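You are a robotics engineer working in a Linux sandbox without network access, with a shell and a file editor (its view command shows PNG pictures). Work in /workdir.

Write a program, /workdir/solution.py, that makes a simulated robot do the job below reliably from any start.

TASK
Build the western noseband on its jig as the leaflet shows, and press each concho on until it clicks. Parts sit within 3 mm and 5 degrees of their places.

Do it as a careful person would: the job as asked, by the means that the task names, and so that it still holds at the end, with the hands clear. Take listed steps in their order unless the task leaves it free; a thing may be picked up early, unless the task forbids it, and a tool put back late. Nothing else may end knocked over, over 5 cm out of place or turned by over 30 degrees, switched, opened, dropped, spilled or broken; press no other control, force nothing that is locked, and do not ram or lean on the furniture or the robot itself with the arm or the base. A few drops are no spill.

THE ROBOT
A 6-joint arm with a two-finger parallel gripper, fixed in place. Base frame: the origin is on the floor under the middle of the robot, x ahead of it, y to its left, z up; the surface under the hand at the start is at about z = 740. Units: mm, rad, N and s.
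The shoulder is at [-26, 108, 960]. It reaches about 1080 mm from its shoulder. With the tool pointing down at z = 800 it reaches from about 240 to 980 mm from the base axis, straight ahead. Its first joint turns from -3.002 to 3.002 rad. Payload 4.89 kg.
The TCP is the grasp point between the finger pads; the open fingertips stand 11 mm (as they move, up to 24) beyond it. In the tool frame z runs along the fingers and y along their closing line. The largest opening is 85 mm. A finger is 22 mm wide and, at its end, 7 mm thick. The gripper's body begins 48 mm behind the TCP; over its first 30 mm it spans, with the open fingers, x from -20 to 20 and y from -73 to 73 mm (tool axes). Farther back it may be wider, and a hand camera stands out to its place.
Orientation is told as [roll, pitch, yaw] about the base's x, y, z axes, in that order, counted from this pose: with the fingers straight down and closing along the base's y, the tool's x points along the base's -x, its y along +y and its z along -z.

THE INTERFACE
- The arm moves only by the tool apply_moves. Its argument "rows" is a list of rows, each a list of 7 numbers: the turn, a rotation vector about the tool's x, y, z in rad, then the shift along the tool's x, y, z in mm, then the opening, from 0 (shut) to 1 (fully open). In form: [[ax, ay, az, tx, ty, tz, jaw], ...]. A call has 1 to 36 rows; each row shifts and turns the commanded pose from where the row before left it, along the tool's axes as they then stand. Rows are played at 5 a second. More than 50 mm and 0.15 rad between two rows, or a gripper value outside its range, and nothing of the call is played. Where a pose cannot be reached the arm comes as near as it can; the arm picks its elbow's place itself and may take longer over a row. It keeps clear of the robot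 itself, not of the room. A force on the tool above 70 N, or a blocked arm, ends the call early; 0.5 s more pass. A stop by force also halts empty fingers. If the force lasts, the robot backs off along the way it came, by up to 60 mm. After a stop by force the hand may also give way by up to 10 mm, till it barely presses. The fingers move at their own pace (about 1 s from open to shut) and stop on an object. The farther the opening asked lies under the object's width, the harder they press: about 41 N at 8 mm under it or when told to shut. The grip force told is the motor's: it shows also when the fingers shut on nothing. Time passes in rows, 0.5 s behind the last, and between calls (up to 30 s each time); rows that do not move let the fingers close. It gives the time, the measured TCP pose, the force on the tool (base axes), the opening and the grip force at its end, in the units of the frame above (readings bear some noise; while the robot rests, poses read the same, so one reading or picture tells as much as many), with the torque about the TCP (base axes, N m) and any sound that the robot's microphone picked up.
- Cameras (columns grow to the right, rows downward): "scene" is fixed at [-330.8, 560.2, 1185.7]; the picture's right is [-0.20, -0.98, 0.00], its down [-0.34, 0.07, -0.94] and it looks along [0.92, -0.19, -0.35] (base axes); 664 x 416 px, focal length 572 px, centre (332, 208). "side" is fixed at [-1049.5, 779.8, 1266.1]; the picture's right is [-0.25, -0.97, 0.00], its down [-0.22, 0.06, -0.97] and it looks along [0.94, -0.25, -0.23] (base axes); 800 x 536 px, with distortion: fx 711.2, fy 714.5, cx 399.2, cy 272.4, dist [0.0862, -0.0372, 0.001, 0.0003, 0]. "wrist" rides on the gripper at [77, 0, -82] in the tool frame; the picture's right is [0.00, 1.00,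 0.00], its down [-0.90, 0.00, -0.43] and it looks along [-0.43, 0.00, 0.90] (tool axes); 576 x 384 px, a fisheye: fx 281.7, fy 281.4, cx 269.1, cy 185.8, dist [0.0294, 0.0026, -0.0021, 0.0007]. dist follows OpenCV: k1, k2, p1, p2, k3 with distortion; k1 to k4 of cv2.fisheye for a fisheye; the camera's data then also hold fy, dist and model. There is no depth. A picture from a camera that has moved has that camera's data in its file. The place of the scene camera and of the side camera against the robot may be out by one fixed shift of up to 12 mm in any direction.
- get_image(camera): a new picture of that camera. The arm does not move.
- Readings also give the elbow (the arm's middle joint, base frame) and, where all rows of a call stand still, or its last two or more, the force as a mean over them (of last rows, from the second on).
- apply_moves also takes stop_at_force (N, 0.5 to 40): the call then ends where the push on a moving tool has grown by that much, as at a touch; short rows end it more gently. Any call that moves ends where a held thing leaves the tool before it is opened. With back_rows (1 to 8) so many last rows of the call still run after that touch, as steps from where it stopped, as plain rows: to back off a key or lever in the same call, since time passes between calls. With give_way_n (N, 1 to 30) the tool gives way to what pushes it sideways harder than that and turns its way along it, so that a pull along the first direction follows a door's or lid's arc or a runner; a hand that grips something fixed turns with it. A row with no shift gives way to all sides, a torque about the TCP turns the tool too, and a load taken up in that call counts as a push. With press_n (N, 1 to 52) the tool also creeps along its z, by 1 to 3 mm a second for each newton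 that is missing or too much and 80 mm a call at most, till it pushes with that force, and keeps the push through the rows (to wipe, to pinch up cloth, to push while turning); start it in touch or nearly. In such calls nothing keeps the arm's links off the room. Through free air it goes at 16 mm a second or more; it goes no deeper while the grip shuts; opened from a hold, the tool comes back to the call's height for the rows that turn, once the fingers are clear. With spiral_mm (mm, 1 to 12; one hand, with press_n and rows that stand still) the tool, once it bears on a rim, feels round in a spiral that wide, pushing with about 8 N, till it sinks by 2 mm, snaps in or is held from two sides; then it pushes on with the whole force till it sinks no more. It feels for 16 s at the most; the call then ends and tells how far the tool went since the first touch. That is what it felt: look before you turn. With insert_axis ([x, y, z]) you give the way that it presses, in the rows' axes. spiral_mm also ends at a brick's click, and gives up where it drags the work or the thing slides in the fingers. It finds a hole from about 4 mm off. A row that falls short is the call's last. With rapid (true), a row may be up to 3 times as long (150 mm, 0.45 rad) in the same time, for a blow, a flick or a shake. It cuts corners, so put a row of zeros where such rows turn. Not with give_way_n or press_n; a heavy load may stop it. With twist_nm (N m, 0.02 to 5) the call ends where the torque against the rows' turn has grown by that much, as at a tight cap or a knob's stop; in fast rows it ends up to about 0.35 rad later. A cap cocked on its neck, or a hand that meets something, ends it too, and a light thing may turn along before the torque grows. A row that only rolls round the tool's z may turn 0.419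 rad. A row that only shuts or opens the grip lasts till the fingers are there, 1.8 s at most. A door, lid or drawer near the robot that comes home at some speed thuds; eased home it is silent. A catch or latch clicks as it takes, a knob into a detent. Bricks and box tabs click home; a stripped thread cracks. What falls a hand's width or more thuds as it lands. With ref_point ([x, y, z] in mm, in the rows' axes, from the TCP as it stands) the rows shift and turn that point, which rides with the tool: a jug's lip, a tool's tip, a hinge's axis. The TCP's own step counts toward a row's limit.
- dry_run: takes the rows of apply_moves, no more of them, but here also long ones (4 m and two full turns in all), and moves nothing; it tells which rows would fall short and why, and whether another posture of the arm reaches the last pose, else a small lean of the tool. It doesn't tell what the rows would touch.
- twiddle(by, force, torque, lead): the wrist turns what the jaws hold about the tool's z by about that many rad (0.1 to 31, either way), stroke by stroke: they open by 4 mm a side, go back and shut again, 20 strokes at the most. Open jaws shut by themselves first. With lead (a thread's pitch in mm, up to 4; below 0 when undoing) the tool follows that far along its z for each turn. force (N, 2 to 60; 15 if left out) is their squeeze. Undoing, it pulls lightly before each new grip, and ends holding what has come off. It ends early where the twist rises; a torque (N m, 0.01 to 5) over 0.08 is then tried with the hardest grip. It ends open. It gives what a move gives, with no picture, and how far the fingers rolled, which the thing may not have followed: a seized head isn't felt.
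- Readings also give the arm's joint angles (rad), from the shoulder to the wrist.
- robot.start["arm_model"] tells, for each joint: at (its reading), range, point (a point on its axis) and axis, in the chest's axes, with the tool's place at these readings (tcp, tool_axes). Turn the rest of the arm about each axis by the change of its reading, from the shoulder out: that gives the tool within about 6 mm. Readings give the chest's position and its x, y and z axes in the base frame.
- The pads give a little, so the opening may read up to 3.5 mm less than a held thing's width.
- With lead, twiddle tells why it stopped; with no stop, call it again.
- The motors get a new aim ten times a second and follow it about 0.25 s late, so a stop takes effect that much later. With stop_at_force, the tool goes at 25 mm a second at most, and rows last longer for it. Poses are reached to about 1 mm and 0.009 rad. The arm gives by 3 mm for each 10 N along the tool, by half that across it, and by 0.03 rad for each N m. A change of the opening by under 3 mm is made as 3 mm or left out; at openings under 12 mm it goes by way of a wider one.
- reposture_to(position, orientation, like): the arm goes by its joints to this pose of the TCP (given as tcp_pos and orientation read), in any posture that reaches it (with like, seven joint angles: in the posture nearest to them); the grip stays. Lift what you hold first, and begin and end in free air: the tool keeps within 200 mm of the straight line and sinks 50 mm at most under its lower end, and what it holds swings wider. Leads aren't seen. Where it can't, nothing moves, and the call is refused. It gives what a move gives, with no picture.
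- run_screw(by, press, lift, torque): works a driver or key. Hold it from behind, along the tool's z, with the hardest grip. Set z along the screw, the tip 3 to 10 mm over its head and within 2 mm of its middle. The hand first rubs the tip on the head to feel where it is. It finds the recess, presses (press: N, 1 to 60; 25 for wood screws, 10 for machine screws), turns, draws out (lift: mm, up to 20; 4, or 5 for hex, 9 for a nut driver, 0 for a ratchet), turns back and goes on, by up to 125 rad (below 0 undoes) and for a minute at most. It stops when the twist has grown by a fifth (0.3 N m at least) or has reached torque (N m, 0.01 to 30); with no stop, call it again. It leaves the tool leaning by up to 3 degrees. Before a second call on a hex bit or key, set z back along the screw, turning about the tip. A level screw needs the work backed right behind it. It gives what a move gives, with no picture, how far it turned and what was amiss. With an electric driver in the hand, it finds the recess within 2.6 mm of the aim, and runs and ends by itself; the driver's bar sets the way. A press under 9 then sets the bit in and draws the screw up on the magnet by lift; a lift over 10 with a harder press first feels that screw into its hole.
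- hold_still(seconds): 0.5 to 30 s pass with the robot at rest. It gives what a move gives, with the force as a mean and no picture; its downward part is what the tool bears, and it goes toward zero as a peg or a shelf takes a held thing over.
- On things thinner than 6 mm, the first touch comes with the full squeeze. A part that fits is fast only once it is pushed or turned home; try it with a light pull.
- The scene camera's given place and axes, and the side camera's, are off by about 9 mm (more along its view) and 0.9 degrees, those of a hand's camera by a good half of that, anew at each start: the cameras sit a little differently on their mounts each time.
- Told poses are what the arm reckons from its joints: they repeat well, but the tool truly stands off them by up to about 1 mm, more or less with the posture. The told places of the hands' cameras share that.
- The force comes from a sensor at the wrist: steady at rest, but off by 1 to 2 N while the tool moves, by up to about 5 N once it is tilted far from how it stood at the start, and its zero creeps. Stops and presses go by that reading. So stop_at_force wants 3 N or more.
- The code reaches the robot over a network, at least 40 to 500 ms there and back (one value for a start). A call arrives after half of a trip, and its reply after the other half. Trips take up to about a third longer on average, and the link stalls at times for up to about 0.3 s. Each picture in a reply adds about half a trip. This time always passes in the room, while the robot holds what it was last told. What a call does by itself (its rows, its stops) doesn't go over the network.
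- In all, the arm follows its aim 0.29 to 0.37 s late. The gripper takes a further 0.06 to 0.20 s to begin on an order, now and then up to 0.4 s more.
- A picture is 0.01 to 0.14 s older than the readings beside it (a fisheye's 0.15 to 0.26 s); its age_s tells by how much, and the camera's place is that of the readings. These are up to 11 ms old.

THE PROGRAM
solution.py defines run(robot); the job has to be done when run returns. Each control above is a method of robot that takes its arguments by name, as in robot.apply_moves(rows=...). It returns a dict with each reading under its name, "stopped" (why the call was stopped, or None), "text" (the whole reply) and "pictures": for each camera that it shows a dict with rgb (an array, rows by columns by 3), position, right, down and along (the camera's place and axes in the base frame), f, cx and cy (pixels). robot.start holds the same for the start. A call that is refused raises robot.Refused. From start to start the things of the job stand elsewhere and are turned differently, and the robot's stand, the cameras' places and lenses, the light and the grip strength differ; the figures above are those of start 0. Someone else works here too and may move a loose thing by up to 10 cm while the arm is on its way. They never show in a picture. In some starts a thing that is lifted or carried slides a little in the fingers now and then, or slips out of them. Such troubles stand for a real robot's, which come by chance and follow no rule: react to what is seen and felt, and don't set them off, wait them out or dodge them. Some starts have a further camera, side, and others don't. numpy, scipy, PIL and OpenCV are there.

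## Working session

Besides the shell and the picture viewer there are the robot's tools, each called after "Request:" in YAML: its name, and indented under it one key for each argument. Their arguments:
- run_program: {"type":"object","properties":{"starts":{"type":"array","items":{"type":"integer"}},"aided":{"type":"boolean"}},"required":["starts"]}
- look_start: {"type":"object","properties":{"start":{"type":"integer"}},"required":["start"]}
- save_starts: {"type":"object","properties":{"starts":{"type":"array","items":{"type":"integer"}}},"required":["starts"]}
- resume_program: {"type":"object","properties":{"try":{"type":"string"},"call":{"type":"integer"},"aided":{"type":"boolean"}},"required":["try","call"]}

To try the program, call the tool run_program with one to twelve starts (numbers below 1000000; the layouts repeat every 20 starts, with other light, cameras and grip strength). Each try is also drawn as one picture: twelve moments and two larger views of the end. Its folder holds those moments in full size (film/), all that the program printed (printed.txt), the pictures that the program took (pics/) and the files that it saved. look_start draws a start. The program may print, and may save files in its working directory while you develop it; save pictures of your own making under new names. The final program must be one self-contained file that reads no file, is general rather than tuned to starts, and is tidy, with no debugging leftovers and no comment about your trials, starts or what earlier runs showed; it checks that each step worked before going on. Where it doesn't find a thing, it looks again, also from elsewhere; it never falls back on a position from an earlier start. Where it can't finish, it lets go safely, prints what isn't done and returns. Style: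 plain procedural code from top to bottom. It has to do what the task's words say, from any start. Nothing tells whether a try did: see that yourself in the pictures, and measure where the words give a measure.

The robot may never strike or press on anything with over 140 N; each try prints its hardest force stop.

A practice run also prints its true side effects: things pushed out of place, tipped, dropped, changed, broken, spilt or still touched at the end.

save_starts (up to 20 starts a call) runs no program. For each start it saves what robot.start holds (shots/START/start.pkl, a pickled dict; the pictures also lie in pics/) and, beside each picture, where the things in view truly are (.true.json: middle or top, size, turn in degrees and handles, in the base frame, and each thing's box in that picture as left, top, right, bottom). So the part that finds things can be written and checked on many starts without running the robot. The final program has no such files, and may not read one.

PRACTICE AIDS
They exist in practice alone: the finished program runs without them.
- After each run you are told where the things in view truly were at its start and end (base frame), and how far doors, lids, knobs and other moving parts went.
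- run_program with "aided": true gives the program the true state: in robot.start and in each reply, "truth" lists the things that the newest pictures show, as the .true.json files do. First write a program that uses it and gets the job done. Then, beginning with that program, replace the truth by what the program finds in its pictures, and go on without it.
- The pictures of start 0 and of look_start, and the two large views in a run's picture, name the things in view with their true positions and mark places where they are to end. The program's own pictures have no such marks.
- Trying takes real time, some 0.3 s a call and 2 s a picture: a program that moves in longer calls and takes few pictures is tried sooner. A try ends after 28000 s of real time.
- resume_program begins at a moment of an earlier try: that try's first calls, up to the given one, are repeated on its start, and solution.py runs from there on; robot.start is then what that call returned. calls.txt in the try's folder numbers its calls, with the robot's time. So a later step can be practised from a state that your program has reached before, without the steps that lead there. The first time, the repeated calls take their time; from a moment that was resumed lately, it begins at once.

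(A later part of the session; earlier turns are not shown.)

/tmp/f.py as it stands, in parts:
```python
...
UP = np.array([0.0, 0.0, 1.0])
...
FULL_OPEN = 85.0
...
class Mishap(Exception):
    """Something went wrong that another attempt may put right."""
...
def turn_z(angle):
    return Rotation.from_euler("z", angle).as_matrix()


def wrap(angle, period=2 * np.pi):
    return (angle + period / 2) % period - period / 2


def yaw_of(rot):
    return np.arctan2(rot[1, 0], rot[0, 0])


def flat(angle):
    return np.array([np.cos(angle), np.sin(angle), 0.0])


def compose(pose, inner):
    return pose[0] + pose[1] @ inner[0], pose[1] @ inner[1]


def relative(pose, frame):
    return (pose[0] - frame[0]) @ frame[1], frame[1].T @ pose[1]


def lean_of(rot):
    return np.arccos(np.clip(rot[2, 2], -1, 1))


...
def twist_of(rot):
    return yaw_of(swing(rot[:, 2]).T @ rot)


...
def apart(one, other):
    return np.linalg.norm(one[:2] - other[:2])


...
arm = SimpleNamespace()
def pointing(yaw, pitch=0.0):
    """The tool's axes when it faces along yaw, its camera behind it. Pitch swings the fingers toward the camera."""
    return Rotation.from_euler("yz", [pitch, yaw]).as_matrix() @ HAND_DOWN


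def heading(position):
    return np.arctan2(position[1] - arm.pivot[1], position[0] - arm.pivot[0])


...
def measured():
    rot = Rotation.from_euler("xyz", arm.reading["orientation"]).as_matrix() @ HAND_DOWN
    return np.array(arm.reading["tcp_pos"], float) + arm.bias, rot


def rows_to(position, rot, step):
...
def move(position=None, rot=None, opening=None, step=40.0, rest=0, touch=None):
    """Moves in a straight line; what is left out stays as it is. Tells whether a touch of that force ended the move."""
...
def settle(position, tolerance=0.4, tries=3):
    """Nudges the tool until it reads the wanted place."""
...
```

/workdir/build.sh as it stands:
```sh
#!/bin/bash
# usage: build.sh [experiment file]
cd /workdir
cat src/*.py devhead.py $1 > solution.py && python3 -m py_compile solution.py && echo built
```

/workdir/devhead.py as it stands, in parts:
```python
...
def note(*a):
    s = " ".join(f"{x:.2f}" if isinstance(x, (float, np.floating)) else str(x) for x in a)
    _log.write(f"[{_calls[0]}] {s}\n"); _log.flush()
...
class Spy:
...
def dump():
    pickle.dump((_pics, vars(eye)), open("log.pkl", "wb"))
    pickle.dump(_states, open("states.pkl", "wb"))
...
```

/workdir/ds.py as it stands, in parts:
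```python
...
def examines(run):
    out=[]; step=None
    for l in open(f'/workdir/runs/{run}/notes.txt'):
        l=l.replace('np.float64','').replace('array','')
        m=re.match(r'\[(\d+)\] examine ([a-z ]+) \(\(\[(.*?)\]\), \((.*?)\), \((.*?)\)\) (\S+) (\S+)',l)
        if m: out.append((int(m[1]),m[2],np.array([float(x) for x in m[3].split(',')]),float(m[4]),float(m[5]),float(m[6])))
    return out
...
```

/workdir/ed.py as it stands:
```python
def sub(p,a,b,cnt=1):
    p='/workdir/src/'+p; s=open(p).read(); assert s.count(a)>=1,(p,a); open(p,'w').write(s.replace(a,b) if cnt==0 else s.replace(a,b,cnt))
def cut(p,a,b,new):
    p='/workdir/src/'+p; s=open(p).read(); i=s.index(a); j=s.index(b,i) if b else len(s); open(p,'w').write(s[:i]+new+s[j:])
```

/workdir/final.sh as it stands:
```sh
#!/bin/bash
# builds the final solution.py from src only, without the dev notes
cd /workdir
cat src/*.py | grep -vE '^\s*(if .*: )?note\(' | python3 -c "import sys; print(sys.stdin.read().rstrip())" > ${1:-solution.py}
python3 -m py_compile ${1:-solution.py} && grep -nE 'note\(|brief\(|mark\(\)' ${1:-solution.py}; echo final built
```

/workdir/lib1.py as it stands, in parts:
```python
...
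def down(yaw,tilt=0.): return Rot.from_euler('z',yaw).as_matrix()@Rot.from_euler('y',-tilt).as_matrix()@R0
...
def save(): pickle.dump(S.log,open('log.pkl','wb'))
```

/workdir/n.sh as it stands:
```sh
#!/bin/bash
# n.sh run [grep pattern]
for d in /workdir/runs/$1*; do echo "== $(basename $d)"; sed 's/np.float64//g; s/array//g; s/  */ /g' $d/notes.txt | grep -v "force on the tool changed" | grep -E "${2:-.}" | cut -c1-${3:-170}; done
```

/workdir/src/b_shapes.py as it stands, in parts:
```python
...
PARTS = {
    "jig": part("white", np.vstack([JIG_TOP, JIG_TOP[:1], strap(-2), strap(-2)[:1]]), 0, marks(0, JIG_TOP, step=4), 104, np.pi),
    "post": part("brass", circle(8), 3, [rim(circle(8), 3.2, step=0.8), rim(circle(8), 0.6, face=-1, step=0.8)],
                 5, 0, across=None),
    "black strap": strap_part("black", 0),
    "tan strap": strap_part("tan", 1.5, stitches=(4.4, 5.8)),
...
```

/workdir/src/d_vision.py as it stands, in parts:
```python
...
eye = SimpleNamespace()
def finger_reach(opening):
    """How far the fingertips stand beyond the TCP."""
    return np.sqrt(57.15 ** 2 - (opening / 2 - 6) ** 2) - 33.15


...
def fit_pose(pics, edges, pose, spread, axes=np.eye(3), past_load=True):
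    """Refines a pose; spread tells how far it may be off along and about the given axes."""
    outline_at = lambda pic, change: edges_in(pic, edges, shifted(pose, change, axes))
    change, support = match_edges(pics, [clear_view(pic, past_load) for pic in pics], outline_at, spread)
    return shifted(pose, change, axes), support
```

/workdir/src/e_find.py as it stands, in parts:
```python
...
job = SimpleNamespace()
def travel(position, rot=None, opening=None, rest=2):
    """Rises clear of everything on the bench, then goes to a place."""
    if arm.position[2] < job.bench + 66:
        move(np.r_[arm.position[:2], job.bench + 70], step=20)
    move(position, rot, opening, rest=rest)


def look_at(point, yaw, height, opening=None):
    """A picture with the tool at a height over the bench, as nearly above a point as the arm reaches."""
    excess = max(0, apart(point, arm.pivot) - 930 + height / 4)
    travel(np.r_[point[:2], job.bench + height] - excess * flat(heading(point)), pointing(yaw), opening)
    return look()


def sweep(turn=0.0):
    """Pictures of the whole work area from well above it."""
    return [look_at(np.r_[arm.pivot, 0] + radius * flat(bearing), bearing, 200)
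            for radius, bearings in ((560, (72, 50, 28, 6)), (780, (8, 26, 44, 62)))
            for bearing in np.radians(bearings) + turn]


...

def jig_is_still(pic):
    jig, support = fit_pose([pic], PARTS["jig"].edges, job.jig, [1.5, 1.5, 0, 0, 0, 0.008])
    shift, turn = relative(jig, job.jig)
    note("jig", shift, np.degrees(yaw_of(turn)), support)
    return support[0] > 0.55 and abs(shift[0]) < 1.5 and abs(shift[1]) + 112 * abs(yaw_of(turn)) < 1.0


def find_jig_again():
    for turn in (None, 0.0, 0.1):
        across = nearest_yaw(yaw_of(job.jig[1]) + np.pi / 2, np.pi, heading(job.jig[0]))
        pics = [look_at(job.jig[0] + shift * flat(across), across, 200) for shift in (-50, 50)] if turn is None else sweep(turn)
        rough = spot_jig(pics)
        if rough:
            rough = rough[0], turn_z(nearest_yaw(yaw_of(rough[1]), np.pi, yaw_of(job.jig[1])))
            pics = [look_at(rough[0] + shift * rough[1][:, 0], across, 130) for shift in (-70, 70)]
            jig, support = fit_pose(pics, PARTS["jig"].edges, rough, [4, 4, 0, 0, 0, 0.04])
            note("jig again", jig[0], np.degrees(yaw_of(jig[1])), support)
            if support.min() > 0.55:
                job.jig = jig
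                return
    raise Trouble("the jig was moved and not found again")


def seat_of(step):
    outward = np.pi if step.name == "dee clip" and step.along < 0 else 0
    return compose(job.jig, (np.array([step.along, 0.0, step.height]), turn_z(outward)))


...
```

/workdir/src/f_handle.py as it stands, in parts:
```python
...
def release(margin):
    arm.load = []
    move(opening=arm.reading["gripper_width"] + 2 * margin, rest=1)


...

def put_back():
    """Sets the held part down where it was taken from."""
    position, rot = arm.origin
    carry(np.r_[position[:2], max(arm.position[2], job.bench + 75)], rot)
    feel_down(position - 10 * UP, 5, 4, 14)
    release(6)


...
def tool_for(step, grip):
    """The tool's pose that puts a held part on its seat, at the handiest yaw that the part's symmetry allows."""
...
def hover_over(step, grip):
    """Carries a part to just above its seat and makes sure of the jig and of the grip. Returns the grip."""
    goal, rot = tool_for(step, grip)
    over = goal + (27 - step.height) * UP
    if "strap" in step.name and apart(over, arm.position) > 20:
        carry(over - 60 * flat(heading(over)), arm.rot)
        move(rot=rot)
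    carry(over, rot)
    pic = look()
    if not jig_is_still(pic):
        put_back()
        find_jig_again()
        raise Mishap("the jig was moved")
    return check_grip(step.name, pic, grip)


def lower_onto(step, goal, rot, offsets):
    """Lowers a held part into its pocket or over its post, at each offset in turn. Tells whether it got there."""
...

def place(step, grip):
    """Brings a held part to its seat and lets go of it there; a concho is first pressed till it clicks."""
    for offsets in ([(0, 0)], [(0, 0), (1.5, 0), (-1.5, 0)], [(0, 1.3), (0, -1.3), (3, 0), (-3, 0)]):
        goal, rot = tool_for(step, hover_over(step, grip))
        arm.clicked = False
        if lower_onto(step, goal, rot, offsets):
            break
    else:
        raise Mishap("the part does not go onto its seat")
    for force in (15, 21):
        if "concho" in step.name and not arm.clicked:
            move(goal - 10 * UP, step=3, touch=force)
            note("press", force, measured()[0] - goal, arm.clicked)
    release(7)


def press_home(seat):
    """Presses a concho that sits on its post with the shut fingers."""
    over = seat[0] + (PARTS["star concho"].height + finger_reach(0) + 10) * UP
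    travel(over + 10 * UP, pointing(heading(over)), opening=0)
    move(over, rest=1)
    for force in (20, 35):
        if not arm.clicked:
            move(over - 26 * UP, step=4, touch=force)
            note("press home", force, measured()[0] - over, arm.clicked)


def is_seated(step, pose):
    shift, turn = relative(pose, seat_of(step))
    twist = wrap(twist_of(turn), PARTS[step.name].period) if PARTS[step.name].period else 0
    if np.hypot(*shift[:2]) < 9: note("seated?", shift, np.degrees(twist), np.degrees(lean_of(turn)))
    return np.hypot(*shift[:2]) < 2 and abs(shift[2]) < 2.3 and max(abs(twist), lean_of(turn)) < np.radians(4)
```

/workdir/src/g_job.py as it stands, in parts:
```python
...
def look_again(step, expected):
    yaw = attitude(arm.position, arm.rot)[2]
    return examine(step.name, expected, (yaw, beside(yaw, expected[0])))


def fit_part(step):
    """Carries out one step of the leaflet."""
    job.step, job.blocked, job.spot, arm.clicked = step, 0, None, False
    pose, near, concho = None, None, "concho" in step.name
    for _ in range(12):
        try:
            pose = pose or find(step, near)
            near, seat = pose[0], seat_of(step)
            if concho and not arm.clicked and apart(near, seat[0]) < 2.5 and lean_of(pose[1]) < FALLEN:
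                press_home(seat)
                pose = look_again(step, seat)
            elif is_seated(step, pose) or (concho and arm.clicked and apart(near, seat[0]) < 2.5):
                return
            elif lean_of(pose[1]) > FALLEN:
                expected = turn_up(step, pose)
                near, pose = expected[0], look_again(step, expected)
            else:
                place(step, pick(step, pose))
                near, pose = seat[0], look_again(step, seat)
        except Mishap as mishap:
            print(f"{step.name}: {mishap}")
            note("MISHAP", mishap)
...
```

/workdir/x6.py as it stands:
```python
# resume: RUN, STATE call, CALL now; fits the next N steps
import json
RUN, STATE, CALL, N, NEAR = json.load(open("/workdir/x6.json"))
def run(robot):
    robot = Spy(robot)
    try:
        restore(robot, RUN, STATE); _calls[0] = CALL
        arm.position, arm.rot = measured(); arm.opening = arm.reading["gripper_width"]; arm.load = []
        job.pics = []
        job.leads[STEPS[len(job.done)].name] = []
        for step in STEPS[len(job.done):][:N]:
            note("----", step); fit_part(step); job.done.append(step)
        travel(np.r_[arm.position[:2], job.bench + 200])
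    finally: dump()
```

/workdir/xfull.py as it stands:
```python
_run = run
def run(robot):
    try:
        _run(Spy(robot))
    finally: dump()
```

Request:
resume_program:
  try: "021_start75"
  call: 219

```text
start 75: the program ran to its end; ended at 476 s after 58 calls; force stops 0; side effects: none; picture: runs/022_start75/film.png
truly, at the start (base frame, mm): noseband jig middle [564.0, 404.0, 750.0], turned -135.0 degrees; rivet post middle [153.0, 711.0, 759.0], turned 115.0 degrees; rivet post middle [95.0, 659.0, 752.0], turned -43.0 degrees; rivet post middle [245.0, 566.0, 759.0], turned -125.0 degrees; rivet post middle [336.0, 535.0, 759.0], turned 127.0 degrees; rivet post middle [247.0, 629.0, 759.0], turned 26.0 degrees; black backing strap middle [377.0, 766.0, 760.0], turned -45.0 degrees; tan stitched strap middle [806.0, 307.0, 760.0], turned -45.0 degrees; turquoise diamond middle [746.0, 246.0, 759.0], turned -45.0 degrees; black rosette middle [251.0, 770.0, 759.0], turned -45.0 degrees; black rosette middle [676.0, 315.0, 759.0], turned -45.0 degrees; red rosette middle [316.0, 705.0, 759.0], turned -45.0 degrees; red rosette middle [815.0, 177.0, 759.0], turned -45.0 degrees; natural rosette middle [381.0, 640.0, 759.0], turned -45.0 degrees; dee clip middle [224.0, 686.0, 761.0], turned -45.0 degrees; dee clip middle [302.0, 609.0, 761.0], turned -45.0 degrees
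truly, at the end (base frame, mm): noseband jig middle [564.0, 404.0, 750.0], turned -135.0 degrees; rivet post middle [607.0, 446.0, 767.0], turned 72.0 degrees; rivet post middle [644.0, 482.0, 767.0], turned -143.0 degrees; rivet post middle [521.0, 361.0, 767.0], turned -157.0 degrees; rivet post middle [485.0, 325.0, 767.0], turned 101.0 degrees; rivet post middle [564.0, 404.0, 767.0], turned -32.0 degrees; black backing strap middle [565.0, 403.0, 762.0], turned 45.0 degrees; tan stitched strap middle [564.0, 404.0, 765.0], turned 45.0 degrees; turquoise diamond middle [746.0, 246.0, 759.0], turned -45.0 degrees; black rosette middle [251.0, 770.0, 759.0], turned -45.0 degrees; black rosette middle [676.0, 315.0, 759.0], turned -45.0 degrees; red rosette middle [316.0, 705.0, 759.0], turned -45.0 degrees; red rosette middle [815.0, 177.0, 759.0], turned -45.0 degrees; natural rosette middle [381.0, 640.0, 759.0], turned -45.0 degrees; dee clip middle [224.0, 686.0, 761.0], turned -45.0 degrees; dee clip middle [302.0, 609.0, 761.0], turned -45.0 degrees
```

```bash
cd /workdir && ./n.sh 022 . 170 | head -30
```

```text
== 022_start75
[219] ---- Step(name='tan strap', along=0, height=3)
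[236] candidates tan strap [(0.48, 546, 398)]
[240] examine tan strap (([533.1 , 383.86, 773.62]), (131.2), (11.0)) 0.72 1.00
[245] gripped tan strap [523.89 398.55 787.07] o[0.194, 0.0, 2.29] F[0.3, -0.7, 0.3] w70.7/42.0 [523.81 398.35 786.78] None
[252] jig [-0.02 -0.08 0. ] 0.02 [0.87]
[252] in hand 0 [-0.12 0.34 -0.06] [-0.17 0.17 0.01] [0.58 0.58 0.63]
[254] felt 8.13 [-0.2, 0.4, 0.9]
[254] down [-0.46 -0.18 -3.13]
[260] examine tan strap (([564.67, 404.67, 766.07]), (-135.3), (0.0)) 0.62 1.00
[260] seated? [-0.42 -0.1 2.41] 0.18 0.00
[264] gripped tan strap [564.96 405.05 779.07] o[-0.007, 0.0, 0.782] F[-0.8, -0.5, 2.6] w70.7/42.7 [564.67 404.67 779.51] None
[268] jig [-0. -0.14 0. ] 0.00 [0.91]
[268] in hand 0 [ 0.32 -0.04 0.74] [-0. -0.18 0.05] [0.61 0.62 0.61]
[270] felt 7.03 [0.6, 0.0, 0.1]
[270] down [-0.06 0.01 -2.03]
[276] examine tan strap (([564.59, 404.28, 765.95]), (-135.6), (0.0)) 0.64 1.00
[276] seated? [-0.08 0.12 2.29] -0.06 0.00
```

```bash
cd /workdir && ./n.sh 02 'jig again' 100 | grep -B1 again; cat > t27.py <<'EOF'
import glob,re,collections,numpy as np
np.set_printoptions(suppress=True,precision=2,linewidth=200)
D=collections.defaultdict(list); J=[]
for f in sorted(glob.glob('/workdir/runs/0[12]*/notes.txt')):
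    if int(f.split('/')[3][:3])<17: continue
    for l in open(f):
        m=re.search(r"name='(.*?)'",l)
        if m: name=m[1]
        v=lambda: [float(x) for x in re.findall(r'-?\d+\.\d*',l)]
        if 'seated?' in l: D[name].append(v())
        if re.search(r'\] jig \[',l):
            a=v(); J.append([abs(a[0]),abs(a[1])+112*np.radians(abs(a[3])),a[4]])
for n,v in D.items():
    v=np.array(v); print(n,len(v),'xy',np.percentile(np.hypot(v[:,0],v[:,1]),[50,95,100]),'z',np.percentile(v[:,2],[0,50,100]),'tw',abs(v[:,3]).max(),'lean',np.sort(v[:,4])[-2:])
J=np.array(J); print(len(J)); print(np.sort(J[:,0])[-8:],np.sort(J[:,1])[-8:],np.sort(J[:,2])[:8])
EOF
python3 t27.py
```

```text
== 020_start61
[98] jig again [604.55 562.69 760.87] -44.84 [0.74 0.77]
[172] jig again [604.63 562.5 760.87] -44.81 [0.76 0.74]
== 020_start65
[79] jig again [640.97 455.79 760.21] -45.08 [0.84 0.84]
--
== 021_start61
[158] jig again [604.47 562.53 760.93] -44.74 [0.74 0.72]
--
== 021_start72
[569] jig again [553.21 498.83 760.22] -125.14 [0.75 0.75]
post 77 xy [0.41 0.89 3.24] z [-0.71  0.07  2.79] tw 0.0 lean [15.18 24.65]
black strap 15 xy [0.5  1.09 1.12] z [-0.4   0.48  0.69] tw 0.33 lean [0. 0.]
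tan strap 17 xy [0.78 1.19 1.73] z [-0.79  1.67  2.41] tw 0.26 lean [0. 0.]
diamond 14 xy [0.73 1.1  1.18] z [1.16 1.62 1.85] tw 0.93 lean [0. 0.]
black rosette 28 xy [0.51 0.87 0.92] z [-0.22  0.47  1.13] tw 1.79 lean [0. 0.]
dee clip 28 xy [0.46 0.91 1.14] z [-0.09  0.76  1.77] tw 1.91 lean [0. 0.]
natural rosette 13 xy [0.32 0.9  0.92] z [0.57 1.18 1.59] tw 1.3 lean [0. 0.]
red rosette 27 xy [0.44 0.97 1.07] z [0.46 1.01 1.74] tw 5.06 lean [0. 0.]
star concho 13 xy [0.49 0.74 0.85] z [0.58 1.06 1.51] tw 3.44 lean [0. 0.]
silver concho 26 xy [0.58 0.86 0.93] z [0.28 1.01 1.53] tw 0.78 lean [0. 0.]
brass concho 27 xy [0.64 0.94 0.97] z [0.21 0.97 1.5 ] tw 0.0 lean [0. 0.]
311
[0.72 0.74 0.76 0.79 0.83 0.85 1.13 2.52] [0.83 0.87 0.88 0.91 1.05 1.24 1.63 1.93] [0.63 0.74 0.75 0.78 0.78 0.78 0.78 0.79]
```

```bash
cd /workdir && for d in runs/017* runs/020* runs/021*; do awk '/name=.star/{f=1} /name=.silver/{f=0} f' $d/notes.txt | sed 's/np.float64//g; s/array//g; s/  */ /g' | grep -E "in hand|seated|examine" | sed -E 's/.*examine.*\]\), \((.*)\), \(.*/\1/; s/.*in hand (.) \[.*\] \[(.*)\] \[.*/ih\1[\2]/; s/.*seated\? \[.*\] (\S+) .*/seat \1/' | tr '\n' ' '; echo $(basename $d); done
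```

```text
27.2 ih0[ 0. 0.32 -0.11] -43.3 seat -0.63 017_start43
26.8 ih0[ 0.01 0.21 -0. ] 123.4 seat 0.22 017_start44
27.1 ih0[-0.01 0.13 0.42] 26.8 seat -0.21 017_start47
28.9 ih0[-0.02 -0.03 0.41] -132.4 seat -0.10 017_start50
020_start61
25.7 ih0[0.02 0.39 0.24] -48.4 -48.5 seat -3.44 020_start65
27.6 ih0[0.04 0.18 0.1 ] -45.0 seat -0.08 020_start66
020_start68
24.7 ih0[0.02 0.19 0.01] -45.1 seat -0.12 020_start69
26.9 ih0[0. 0.34 0.24] -45.1 seat -0.10 020_start71
24.0 ih0[-0.02 0.32 0.41] -44.4 seat 0.30 021_start61
28.6 ih0[0.05 0.14 0.09] 43.0 115.1 seat -2.66 021_start68
24.5 ih0[ 0.03 0.22 -0.08] -53.3 seat -0.25 021_start72
25.2 ih0[0.03 0.04 0.31] -134.7 -134.4 seat -1.69 021_start73
24.2 ih0[ 0.01 0.18 -0.19] -47.1 -47.0 seat -2.03 021_start74
021_start75
```

```bash
cd /workdir && for d in 020_start65 021_start68 021_start74 021_start72; do ./n.sh $d . 140 | awk '/name=.star/{f=1} /name=.brass/{f=0} f' | grep -E "gripped|down|press|seated|examine|\!" | sed -E 's/\(\(\[.*\]\), /(/; s/\[[0-9. ]{12,}\] o\[[^]]*\]//' | cut -c1-90 | head -${N:-17}; echo; done 2>&1 | head -56
```

```text
grep: warning: stray \ before !
[433] examine star concho ((25.7), (0.0)) 0.74 1.00
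[440] gripped star concho  F[-0.2, 0.6, -0.5] w31.6/28.5 [723.64 152.51 781.93] None
[447] down [-0.15 0.36 -2.33]
[448] press 15 [ 1.39 0.64 -0.77] False
[449] press 21 [ 0.79 0.54 -1.47] False
[455] examine star concho ((-48.4), (0.0)) 0.67 1.00
[458] press home 20 [ 0.88 0.45 -9.86] True
[463] examine star concho ((-48.5), (0.0)) 0.68 1.00
[463] seated? [0.18 0.46 1.17] -3.44 0.00
[467] examine silver concho ((13.4), (0.0)) 0.70 1.00
[472] gripped silver concho  F[-0.4, 1.2, -0.2] w24.8/28.8 [799.73 162.96 781.96] None
[481] down [-0.23 -0.3 -1.95]
[482] press 15 [ 0.94 -0.07 -1.05] True
[488] examine silver concho ((-15.5), (0.0)) 0.69 1.00
[488] seated? [-0.02 0.31 0.9 ] -0.42 0.00
[492] examine silver concho ((13.6), (0.0)) 0.70 1.00
[496] gripped silver concho  F[-0.1, 0.6, -1.4] w24.8/28.7 [861.94 97.95 781.65] None

grep: warning: stray \ before !
[419] examine star concho ((28.6), (0.0)) 0.74 0.93
[423] gripped star concho  F[-0.6, 0.9, 1.0] w31.5/28.3 [728.27 202.44 782.22] None
[432] down [-0.02 -0.61 -2.21]
[433] press 15 [ 0.91 0.71 -0.29] False
[434] press 21 [ 0.71 0.31 -1.19] False
[440] examine star concho ((43.0), (0.0)) 0.68 0.80
[443] press home 20 [ 0.68 0.25 -9.85] True
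[448] examine star concho ((115.1), (0.0)) 0.71 0.87
[448] seated? [ 0.47 -0.44 1.49] -2.66 0.00
[452] examine silver concho ((-13.0), (0.0)) 0.72 1.00
[456] gripped silver concho  F[-0.4, 1.3, 0.2] w24.8/29.2 [803.35 216.36 783.04] None
[463] down [-0.53 -0.13 -2.43]
[464] press 15 [ 1.31 0.66 -0.56] False
[465] press 21 [ 1.21 0.56 -1.06] False
[471] examine silver concho ((46.1), (0.0)) 0.61 1.00
[474] press home 20 [ 0.46 0.8 -9.76] True
[479] examine silver concho ((75.6), (0.0)) 0.67 1.00

grep: warning: stray \ before !
[509] examine star concho ((24.2), (0.0)) 0.70 1.00
[514] gripped star concho  F[-0.3, -0.1, 1.2] w31.6/29.2 [662.28 145.97 780.37] None
[523] down [-0.68 0.48 -1.39]
[524] press 15 [ 2.05 0.97 -1.02] False
[525] press 21 [ 1.65 1.27 -1.52] False
[531] examine star concho ((-47.1), (0.0)) 0.71 1.00
[534] press home 20 [ 1.66 0.37 -9.83] True
[539] examine star concho ((-47.0), (0.0)) 0.64 1.00
[539] seated? [0.05 0.51 0.65] -2.03 0.00
[543] examine silver concho ((12.5), (0.0)) 0.68 1.00
[548] gripped silver concho  F[-0.3, 0.4, 1.4] w24.8/29.4 [799.22 88.48 781.07] None
[557] down [ 0.44 -0.35 -1.74]
[558] press 15 [ 1.04 0.68 -0.36] False
[559] press 21 [ 1.14 0.78 -0.76] False
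[565] examine silver concho ((-15.6), (0.0)) 0.67 1.00
[568] press home 20 [ 1.19 1.12 -9.92] True
[573] examine silver concho ((-15.6), (0.0)) 0.66 1.00
```

```bash
cd /workdir && python3 - <<'EOF'
from ed import *
sub('f_handle.py','''        put_back()
        find_jig_again()
        raise Mishap("the jig was moved")''','''        raise Mishap("the jig was moved")''')
cut('f_handle.py','def place(step','',r'''def place(step, grip):
    """Brings a held part to its seat and lets go of it there."""
    for offsets in ([(0, 0)], [(0, 0), (1.5, 0), (-1.5, 0)], [(0, 1.3), (0, -1.3), (3, 0), (-3, 0)]):
        if lower_onto(step, *tool_for(step, hover_over(step, grip)), offsets):
            release(7)
            return
    raise Mishap("the part does not go onto its seat")


def press_home(seat):
    """Presses a concho that sits on its post with the shut fingers, till it clicks or is all the way down."""
    home = seat[0] + (PARTS["star concho"].height + finger_reach(0)) * UP
    travel(home + 25 * UP, pointing(heading(home)), opening=0)
    move(home + 9 * UP, step=10, rest=1)
    settle(home + 9 * UP, 0.6, 2)
    for force in (20, 35):
        if not arm.clicked:
            move(home - 16 * UP, step=4, touch=force)
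            note("press home", force, measured()[0] - home, arm.clicked)
    arm.clicked |= measured()[0][2] < home[2] + 0.8


def is_seated(step, pose):
    shift, turn = relative(pose, seat_of(step))
    twist = wrap(twist_of(turn), PARTS[step.name].period) if PARTS[step.name].period else 0
    most_twist, most_lean = np.radians((2.5, 12) if "concho" in step.name else (3.5, 4))
    if np.hypot(*shift[:2]) < 9: note("seated?", shift, np.degrees(twist), np.degrees(lean_of(turn)))
    return (np.hypot(*shift[:2]) < 2.2 and abs(shift[2]) < (2 if step.name == "post" else 4.8)
            and abs(twist) < most_twist and lean_of(turn) < most_lean)


''')
cut('g_job.py','            if concho and not arm.clicked and','            elif lean_of','''            if concho and arm.clicked and apart(near, seat[0]) < 3:
                return
            if is_seated(step, pose):
                if not concho:
                    return
                press_home(seat)
                pose = look_again(step, seat)
''')
sub('g_job.py',"for _ in range(12):","for _ in range(16):")
sub('g_job.py',"                put_back()\n            elif arm.lost","                put_back()\n                find_jig_again()\n            elif arm.lost")
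cut('e_find.py','def jig_is_still','def find_jig_again','''def jig_is_still(pic):
    """Tells whether the jig shows where it is known to stand, and follows it if it has only been nudged."""
    jig, support = fit_pose([pic], PARTS["jig"].edges, job.jig, [1.5, 1.5, 0, 0, 0, 0.008])
    shift, turn = relative(jig, job.jig)
    note("jig", shift, np.degrees(yaw_of(turn)), support)
    if support[0] < 0.55 or abs(shift[0]) > 2.6 or abs(shift[1]) + 112 * abs(yaw_of(turn)) > 2.0:
        return False
    job.jig = compose(job.jig, (0.25 * shift, turn_z(0.25 * yaw_of(turn))))
    return True


''')
sub('e_find.py','''        pics = [look_at(job.jig[0] + shift * flat(across), across, 200) for shift in (-50, 50)] if turn is None else sweep(turn)
''','''        pics = sweep(turn) if turn is not None else [look_at(job.jig[0] + shift * flat(across), across, 200, FULL_OPEN)
                                                     for shift in (-50, 50)]
''')
EOF
sed -n '/^def fit_part/,/^def check_posts/p' src/g_job.py; ./build.sh xfull.py
```

```text
def fit_part(step):
    """Carries out one step of the leaflet."""
    job.step, job.blocked, job.spot, arm.clicked = step, 0, None, False
    pose, near, concho = None, None, "concho" in step.name
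    for _ in range(16):
        try:
            pose = pose or find(step, near)
            near, seat = pose[0], seat_of(step)
            if concho and arm.clicked and apart(near, seat[0]) < 3:
                return
            if is_seated(step, pose):
                if not concho:
                    return
                press_home(seat)
                pose = look_again(step, seat)
            elif lean_of(pose[1]) > FALLEN:
                expected = turn_up(step, pose)
                near, pose = expected[0], look_again(step, expected)
            else:
                place(step, pick(step, pose))
                near, pose = seat[0], look_again(step, seat)
        except Mishap as mishap:
            print(f"{step.name}: {mishap}")
            note("MISHAP", mishap)
            if arm.load:
                put_back()
                find_jig_again()
            elif arm.lost is None:
                job.blocked += 1
            pose, near, arm.lost = None, near if arm.lost is None else arm.lost, None
            move(arm.position + 10 * UP, step=10)
    raise Trouble(f"the {step.name} could not be fitted")


def check_posts():
built
```

Request:
run_program:
  starts: [74,77,78,79]

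```text
start 74: the program ran to its end; ended at 1083 s after 566 calls; force stops 0; side effects: none; picture: runs/023_start74/film.png
truly, at the start (base frame, mm): noseband jig middle [569.0, 456.0, 750.0], turned -45.0 degrees; rivet post middle [202.0, 694.0, 759.0], turned 152.0 degrees; rivet post middle [185.0, 619.0, 759.0], turned -9.0 degrees; rivet post middle [284.0, 598.0, 759.0], turned -106.0 degrees; rivet post middle [213.0, 538.0, 750.0], turned -33.0 degrees; rivet post middle [327.0, 513.0, 759.0], turned -157.0 degrees; black backing strap middle [412.0, 730.0, 760.0], turned -45.0 degrees; tan stitched strap middle [859.0, 266.0, 760.0], turned -47.0 degrees; turquoise diamond middle [795.0, 208.0, 759.0], turned -47.0 degrees; black rosette middle [286.0, 735.0, 759.0], turned -45.0 degrees; black rosette middle [729.0, 280.0, 759.0], turned -47.0 degrees; red rosette middle [351.0, 670.0, 759.0], turned -45.0 degrees; red rosette middle [862.0, 135.0, 759.0], turned -47.0 degrees; natural rosette middle [416.0, 605.0, 759.0], turned -45.0 degrees; dee clip middle [260.0, 651.0, 761.0], turned -45.0 degrees; dee clip middle [337.0, 573.0, 761.0], turned -45.0 degrees
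truly, at the end (base frame, mm): noseband jig middle [569.0, 456.0, 750.0], turned -45.0 degrees; rivet post middle [528.0, 498.0, 767.0], turned 127.0 degrees; rivet post middle [491.0, 535.0, 767.0], turned -35.0 degrees; rivet post middle [612.0, 413.0, 767.0], turned -138.0 degrees; rivet post middle [569.0, 456.0, 767.0], turned -65.0 degrees; rivet post middle [649.0, 377.0, 767.0], turned 175.0 degrees; black backing strap middle [569.0, 456.0, 762.0], turned -45.0 degrees; tan stitched strap middle [570.0, 455.0, 765.0], turned -45.0 degrees; turquoise diamond middle [569.0, 455.0, 768.0], turned 135.0 degrees; black rosette middle [612.0, 413.0, 768.0], turned -147.0 degrees; black rosette middle [527.0, 498.0, 768.0], turned 55.0 degrees; red rosette middle [612.0, 413.0, 771.0], turned -146.0 degrees; red rosette middle [528.0, 498.0, 771.0], turned 76.0 degrees; natural rosette middle [569.0, 456.0, 771.0], turned -144.0 degrees; dee clip middle [480.0, 546.0, 770.0], turned 135.0 degrees; dee clip middle [659.0, 366.0, 770.0], turned -45.0 degrees
post: the part slipped out of the fingers
The noseband is complete.

start 77: the program ran to its end; ended at 1124 s after 546 calls; force stops 0; side effects: none; picture: runs/023_start77/film.png
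truly, at the start (base frame, mm): noseband jig middle [499.0, 527.0, 750.0], turned -45.0 degrees; rivet post middle [139.0, 698.0, 759.0], turned 66.0 degrees; rivet post middle [139.0, 642.0, 759.0], turned -121.0 degrees; rivet post middle [89.0, 687.0, 759.0], turned -13.0 degrees; rivet post middle [221.0, 627.0, 759.0], turned 145.0 degrees; rivet post middle [162.0, 593.0, 750.0], turned -29.0 degrees; black backing strap middle [342.0, 801.0, 760.0], turned -45.0 degrees; tan stitched strap middle [779.0, 334.0, 760.0], turned -47.0 degrees; turquoise diamond middle [717.0, 275.0, 759.0], turned -47.0 degrees; black rosette middle [216.0, 805.0, 759.0], turned -45.0 degrees; black rosette middle [650.0, 346.0, 759.0], turned -47.0 degrees; red rosette middle [281.0, 740.0, 759.0], turned -45.0 degrees; red rosette middle [784.0, 203.0, 759.0], turned -47.0 degrees; natural rosette middle [346.0, 675.0, 759.0], turned -45.0 degrees; dee clip middle [189.0, 722.0, 761.0], turned -45.0 degrees; dee clip middle [267.0, 644.0, 761.0], turned -45.0 degrees
truly, at the end (base frame, mm): noseband jig middle [499.0, 527.0, 750.0], turned -45.0 degrees; rivet post middle [457.0, 570.0, 767.0], turned 38.0 degrees; rivet post middle [499.0, 528.0, 767.0], turned -152.0 degrees; rivet post middle [420.0, 606.0, 767.0], turned -40.0 degrees; rivet post middle [578.0, 447.0, 767.0], turned 109.0 degrees; rivet post middle [541.0, 484.0, 767.0], turned -63.0 degrees; black backing strap middle [499.0, 527.0, 762.0], turned -45.0 degrees; tan stitched strap middle [499.0, 527.0, 765.0], turned -45.0 degrees; turquoise diamond middle [498.0, 528.0, 768.0], turned -45.0 degrees; black rosette middle [542.0, 484.0, 768.0], turned -6.0 degrees; black rosette middle [457.0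, 569.0, 768.0], turned 54.0 degrees; red rosette middle [542.0, 484.0, 771.0], turned 15.0 degrees; red rosette middle [457.0, 569.0, 771.0], turned 75.0 degrees; natural rosette middle [498.0, 527.0, 771.0], turned 16.0 degrees; dee clip middle [410.0, 617.0, 770.0], turned 133.0 degrees; dee clip middle [589.0, 437.0, 770.0], turned -44.0 degrees
The noseband is complete.

start 78: the program ran to its end; ended at 983 s after 561 calls; force stops 0; side effects: none; picture: runs/023_start78/film.png
truly, at the start (base frame, mm): noseband jig middle [605.0, 421.0, 750.0], turned -45.0 degrees; rivet post middle [167.0, 590.0, 750.0], turned 27.0 degrees; rivet post middle [366.0, 439.0, 759.0], turned 159.0 degrees; rivet post middle [326.0, 532.0, 759.0], turned -122.0 degrees; rivet post middle [216.0, 522.0, 745.0], turned 142.0 degrees; rivet post middle [357.0, 477.0, 759.0], turned 118.0 degrees; black backing strap middle [448.0, 695.0, 760.0], turned -45.0 degrees; tan stitched strap middle [879.0, 264.0, 760.0], turned -45.0 degrees; turquoise diamond middle [818.0, 203.0, 759.0], turned -45.0 degrees; black rosette middle [322.0, 699.0, 759.0], turned -45.0 degrees; black rosette middle [749.0, 272.0, 759.0], turned -45.0 degrees; red rosette middle [387.0, 634.0, 759.0], turned -45.0 degrees; red rosette middle [887.0, 134.0, 759.0], turned -45.0 degrees; natural rosette middle [452.0, 569.0, 759.0], turned -45.0 degrees; dee clip middle [295.0, 616.0, 761.0], turned -45.0 degrees; dee clip middle [373.0, 538.0, 761.0], turned -45.0 degrees
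truly, at the end (base frame, mm): noseband jig middle [605.0, 421.0, 750.0], turned -45.0 degrees; rivet post middle [525.0, 501.0, 767.0], turned -5.0 degrees; rivet post middle [684.0, 342.0, 767.0], turned 133.0 degrees; rivet post middle [605.0, 421.0, 767.0], turned -148.0 degrees; rivet post middle [563.0, 463.0, 767.0], turned -4.0 degrees; rivet post middle [647.0, 378.0, 767.0], turned 93.0 degrees; black backing strap middle [604.0, 421.0, 762.0], turned -45.0 degrees; tan stitched strap middle [605.0, 421.0, 765.0], turned -45.0 degrees; turquoise diamond middle [605.0, 421.0, 768.0], turned 134.0 degrees; black rosette middle [647.0, 378.0, 768.0], turned -147.0 degrees; black rosette middle [563.0, 464.0, 768.0], turned -126.0 degrees; red rosette middle [562.0, 464.0, 771.0], turned -165.0 degrees; red rosette middle [647.0, 379.0, 771.0], turned -106.0 degrees; natural rosette middle [605.0, 421.0, 771.0], turned -165.0 degrees; dee clip middle [514.0, 511.0, 770.0], turned 135.0 degrees; dee clip middle [695.0, 331.0, 770.0], turned -46.0 degrees
The noseband is complete.

start 79: the program ran to its end; ended at 1070 s after 591 calls; force stops 0; side effects: none; picture: runs/023_start79/film.png
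truly, at the start (base frame, mm): noseband jig middle [605.0, 421.0, 750.0], turned -45.0 degrees; rivet post middle [308.0, 553.0, 759.0], turned -140.0 degrees; rivet post middle [248.0, 547.0, 759.0], turned 41.0 degrees; rivet post middle [179.0, 580.0, 750.0], turned -31.0 degrees; rivet post middle [313.0, 462.0, 759.0], turned -152.0 degrees; rivet post middle [349.0, 443.0, 759.0], turned 161.0 degrees; black backing strap middle [448.0, 695.0, 760.0], turned -45.0 degrees; tan stitched strap middle [881.0, 244.0, 760.0], turned -46.0 degrees; turquoise diamond middle [820.0, 184.0, 759.0], turned -46.0 degrees; black rosette middle [322.0, 699.0, 759.0], turned -45.0 degrees; black rosette middle [751.0, 254.0, 759.0], turned -46.0 degrees; red rosette middle [387.0, 634.0, 759.0], turned -45.0 degrees; red rosette middle [888.0, 113.0, 759.0], turned -46.0 degrees; natural rosette middle [452.0, 569.0, 759.0], turned -45.0 degrees; dee clip middle [295.0, 616.0, 761.0], turned -45.0 degrees; dee clip middle [373.0, 538.0, 761.0], turned -45.0 degrees
truly, at the end (base frame, mm): noseband jig middle [605.0, 421.0, 750.0], turned -45.0 degrees; rivet post middle [605.0, 421.0, 767.0], turned -169.0 degrees; rivet post middle [562.0, 463.0, 767.0], turned 12.0 degrees; rivet post middle [526.0, 500.0, 767.0], turned -62.0 degrees; rivet post middle [647.0, 378.0, 767.0], turned 179.0 degrees; rivet post middle [684.0, 341.0, 767.0], turned 133.0 degrees; black backing strap middle [605.0, 421.0, 762.0], turned -45.0 degrees; tan stitched strap middle [605.0, 420.0, 765.0], turned -45.0 degrees; turquoise diamond middle [605.0, 420.0, 768.0], turned 134.0 degrees; black rosette middle [647.0, 378.0, 768.0], turned -145.0 degrees; black rosette middle [562.0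, 463.0, 768.0], turned -125.0 degrees; red rosette middle [563.0, 463.0, 771.0], turned -165.0 degrees; red rosette middle [648.0, 379.0, 771.0], turned -105.0 degrees; natural rosette middle [605.0, 421.0, 771.0], turned -145.0 degrees; dee clip middle [695.0, 331.0, 770.0], turned -45.0 degrees; dee clip middle [515.0, 511.0, 770.0], turned 134.0 degrees
brass concho: the part slipped out of the fingers
The noseband is complete.
```

```bash
cd /workdir
for d in runs/023*; do echo $(basename $d); awk '/name=.star/{f=1} f' $d/notes.txt | sed 's/np.float64//g; s/array//g; s/  */ /g; s/\[ /[/g; s/ \]/]/g' | grep -E "seated|press|MISHAP|----" | sed -E 's/^\[[0-9]+\] //; s/---- Step\(name=.(....).*/\n\1/; s/seated\? \[\S+ \S+ (\S+)\]/z\1/; s/press home (..) \[\S+ \S+ (\S+)\] (.).*/P\1:\2\3/' | tr '\n' ' '; echo; done
```

```text
023_start74
 star z1.66 0.15 0.00 P20:0.03T  silv z1.65 -0.32 0.00 P20:0.28T  silv z1.6 -0.35 0.00 P20:0.11T  bras z1.05 0.00 0.00 P20:0.38T  bras z1.25 0.00 0.00 P20:0.23T 
023_start77
 star z1.96 -0.55 0.00 P20:-0.79T  silv z2. -0.16 0.00 P20:-0.99T  silv z2.03 -0.05 0.00 P20:-0.54T  bras z2. 0.00 0.00 P20:-0.58T  bras z1.69 0.00 0.00 P20:-0.77T 
023_start78
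 star z2.05 0.07 0.00 P20:0.17T  silv z2.53 -0.29 0.00 P20:-0.08T  silv z2.01 -0.26 0.00 P20:-0.23T  bras z2.06 0.00 0.00 P20:0.07T  bras z2.06 0.00 0.00 P20:-0.08T 
023_start79
 star z2.04 -0.33 0.00 P20:-0.01T  silv z2.33 -0.69 0.00 P20:-0.17T  silv z2.02 -0.85 0.00 P20:-0.16T  bras MISHAP the part slipped out of the fingers z1.79 0.00 0.00 P20:-0.1T  bras z1.92 0.00 0.00 P20:-0.22T 
```

```bash
cd /workdir && ./final.sh && cp solution.py /workdir/v/final_023.py && python3 - <<'EOF'
from PIL import Image
im=Image.open('/workdir/runs/023_start79/film.png'); print(im.size)
w,h=im.size; im.crop((0,int(h*.55),w,h)).resize((1100,int(1100*h*.45/w))).save('/workdir/v/a.png')
EOF
```

```text
final built
(1280, 1000)
```

View /workdir/v/a.png

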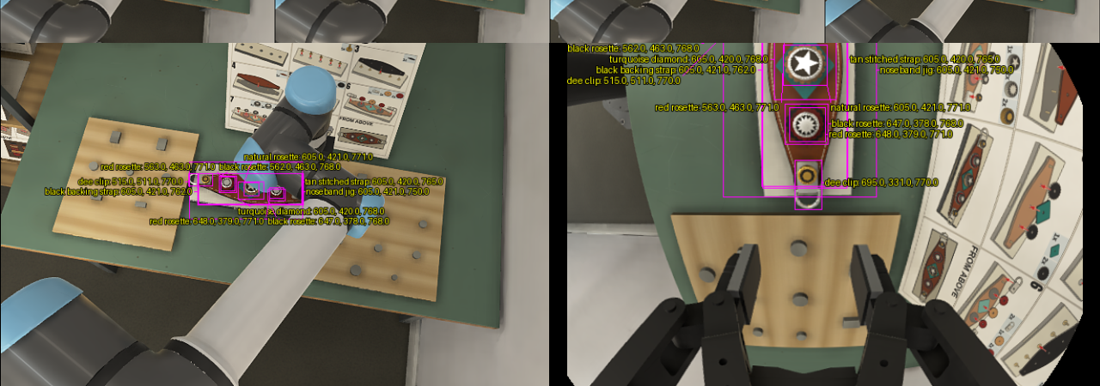

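```bash
cd /workdir && cat > xdrop.py <<'EOF'
# dev: lets parts go at random points of the carry
_rng = np.random.default_rng()
_carry, _dropped = carry, set()
def carry(position, rot):
    if not arm.load or job.step in _dropped or apart(position, seat_of(job.step)[0]) > 75:
        return _carry(position, rot)
    _dropped.add(job.step)
    if _rng.random() > 0.6:
        return _carry(position, rot)
    move(np.r_[arm.position[:2], max(position[2], arm.position[2])], step=15)
    rows = rows_to(position, rot, 22) + 4 * [[0.0] * 7]
    k = int(_rng.integers(0, len(rows) - 3)) if _rng.random() < 0.6 else len(rows) - 4 - int(_rng.integers(0, 6))
    rows = [list(r) for r in rows[:max(k, 0) + 3]]
    for r in rows[max(k, 0):]: r[6] = min(1, (arm.reading["gripper_width"] + 12) / 85)
    for f in range(0, len(rows), 36): arm.reading = arm.robot.apply_moves(rows=rows[f:f + 36])
    arm.position, arm.rot = measured(); arm.opening = arm.reading["gripper_width"]
    arm.load, arm.lost = [], arm.position
    note("DROP", job.step.name, arm.position, relative((arm.position, np.eye(3)), job.jig)[0])
    raise Mishap("dropped on purpose")
_run = run
def run(robot):
    global print
    print = lambda *a: (note("PRINT", *a), __import__("builtins").print(*a) if "purpose" not in a[0] and "missed" not in a[0] and "way" not in a[0] else 0)
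    try: _run(Spy(robot))
    finally: dump()
EOF
cat > steps.py <<'EOF'
# steps.py run : one line per step that had a drop or a mishap
import sys,glob,re
for d in sorted(glob.glob(f'/workdir/runs/{sys.argv[1]}*')):
    print('==',d.split('/')[-1]); L=[l.replace('np.float64','').replace('array','') for l in open(d+'/notes.txt')]
    idx=[i for i,l in enumerate(L) if '----' in l]+[len(L)]
    for a,b in zip(idx,idx[1:]):
        S=L[a:b]; call=lambda l:int(re.match(r'\[(\d+)',l)[1])
        if not any('MISHAP' in l or 'stand' in l for l in S) and call(S[-1])-call(S[0])<50: continue
        o=[]
        for l in S:
            if 'DROP' in l: o.append('DROP@'+','.join(str(round(float(x))) for x in re.findall(r'-?\d+\.\d*',l)[3:5]))
            elif 'MISHAP' in l and 'purpose' not in l: o.append('!'+l.split('MISHAP ')[1].split()[-1 if 'finger' not in l else 2])
            elif 'examine' in l:
                m=re.search(r'\(\(\[(.*?)\]\), \((.*?)\), \((.*?)\)\) (\S+) (\S+)',l)
                o.append('x' if not m or float(m[4])<.42 or float(m[5])<.4 else f"z{float(m[1].split(',')[2])-740:.0f}"+(f"L{float(m[3]):.0f}" if float(m[3]) else ''))
            elif 'stand' in l: o.append('UP')
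            elif 'gripped' in l: o.append('g')
            elif 'jig again' in l: o.append('J')
        print(call(S[0]),re.search(r"name='(.*?)'",S[0])[1],call(S[-1])-call(S[0]),':',*o[:45])
EOF
./build.sh xdrop.py
```

```text
built
```

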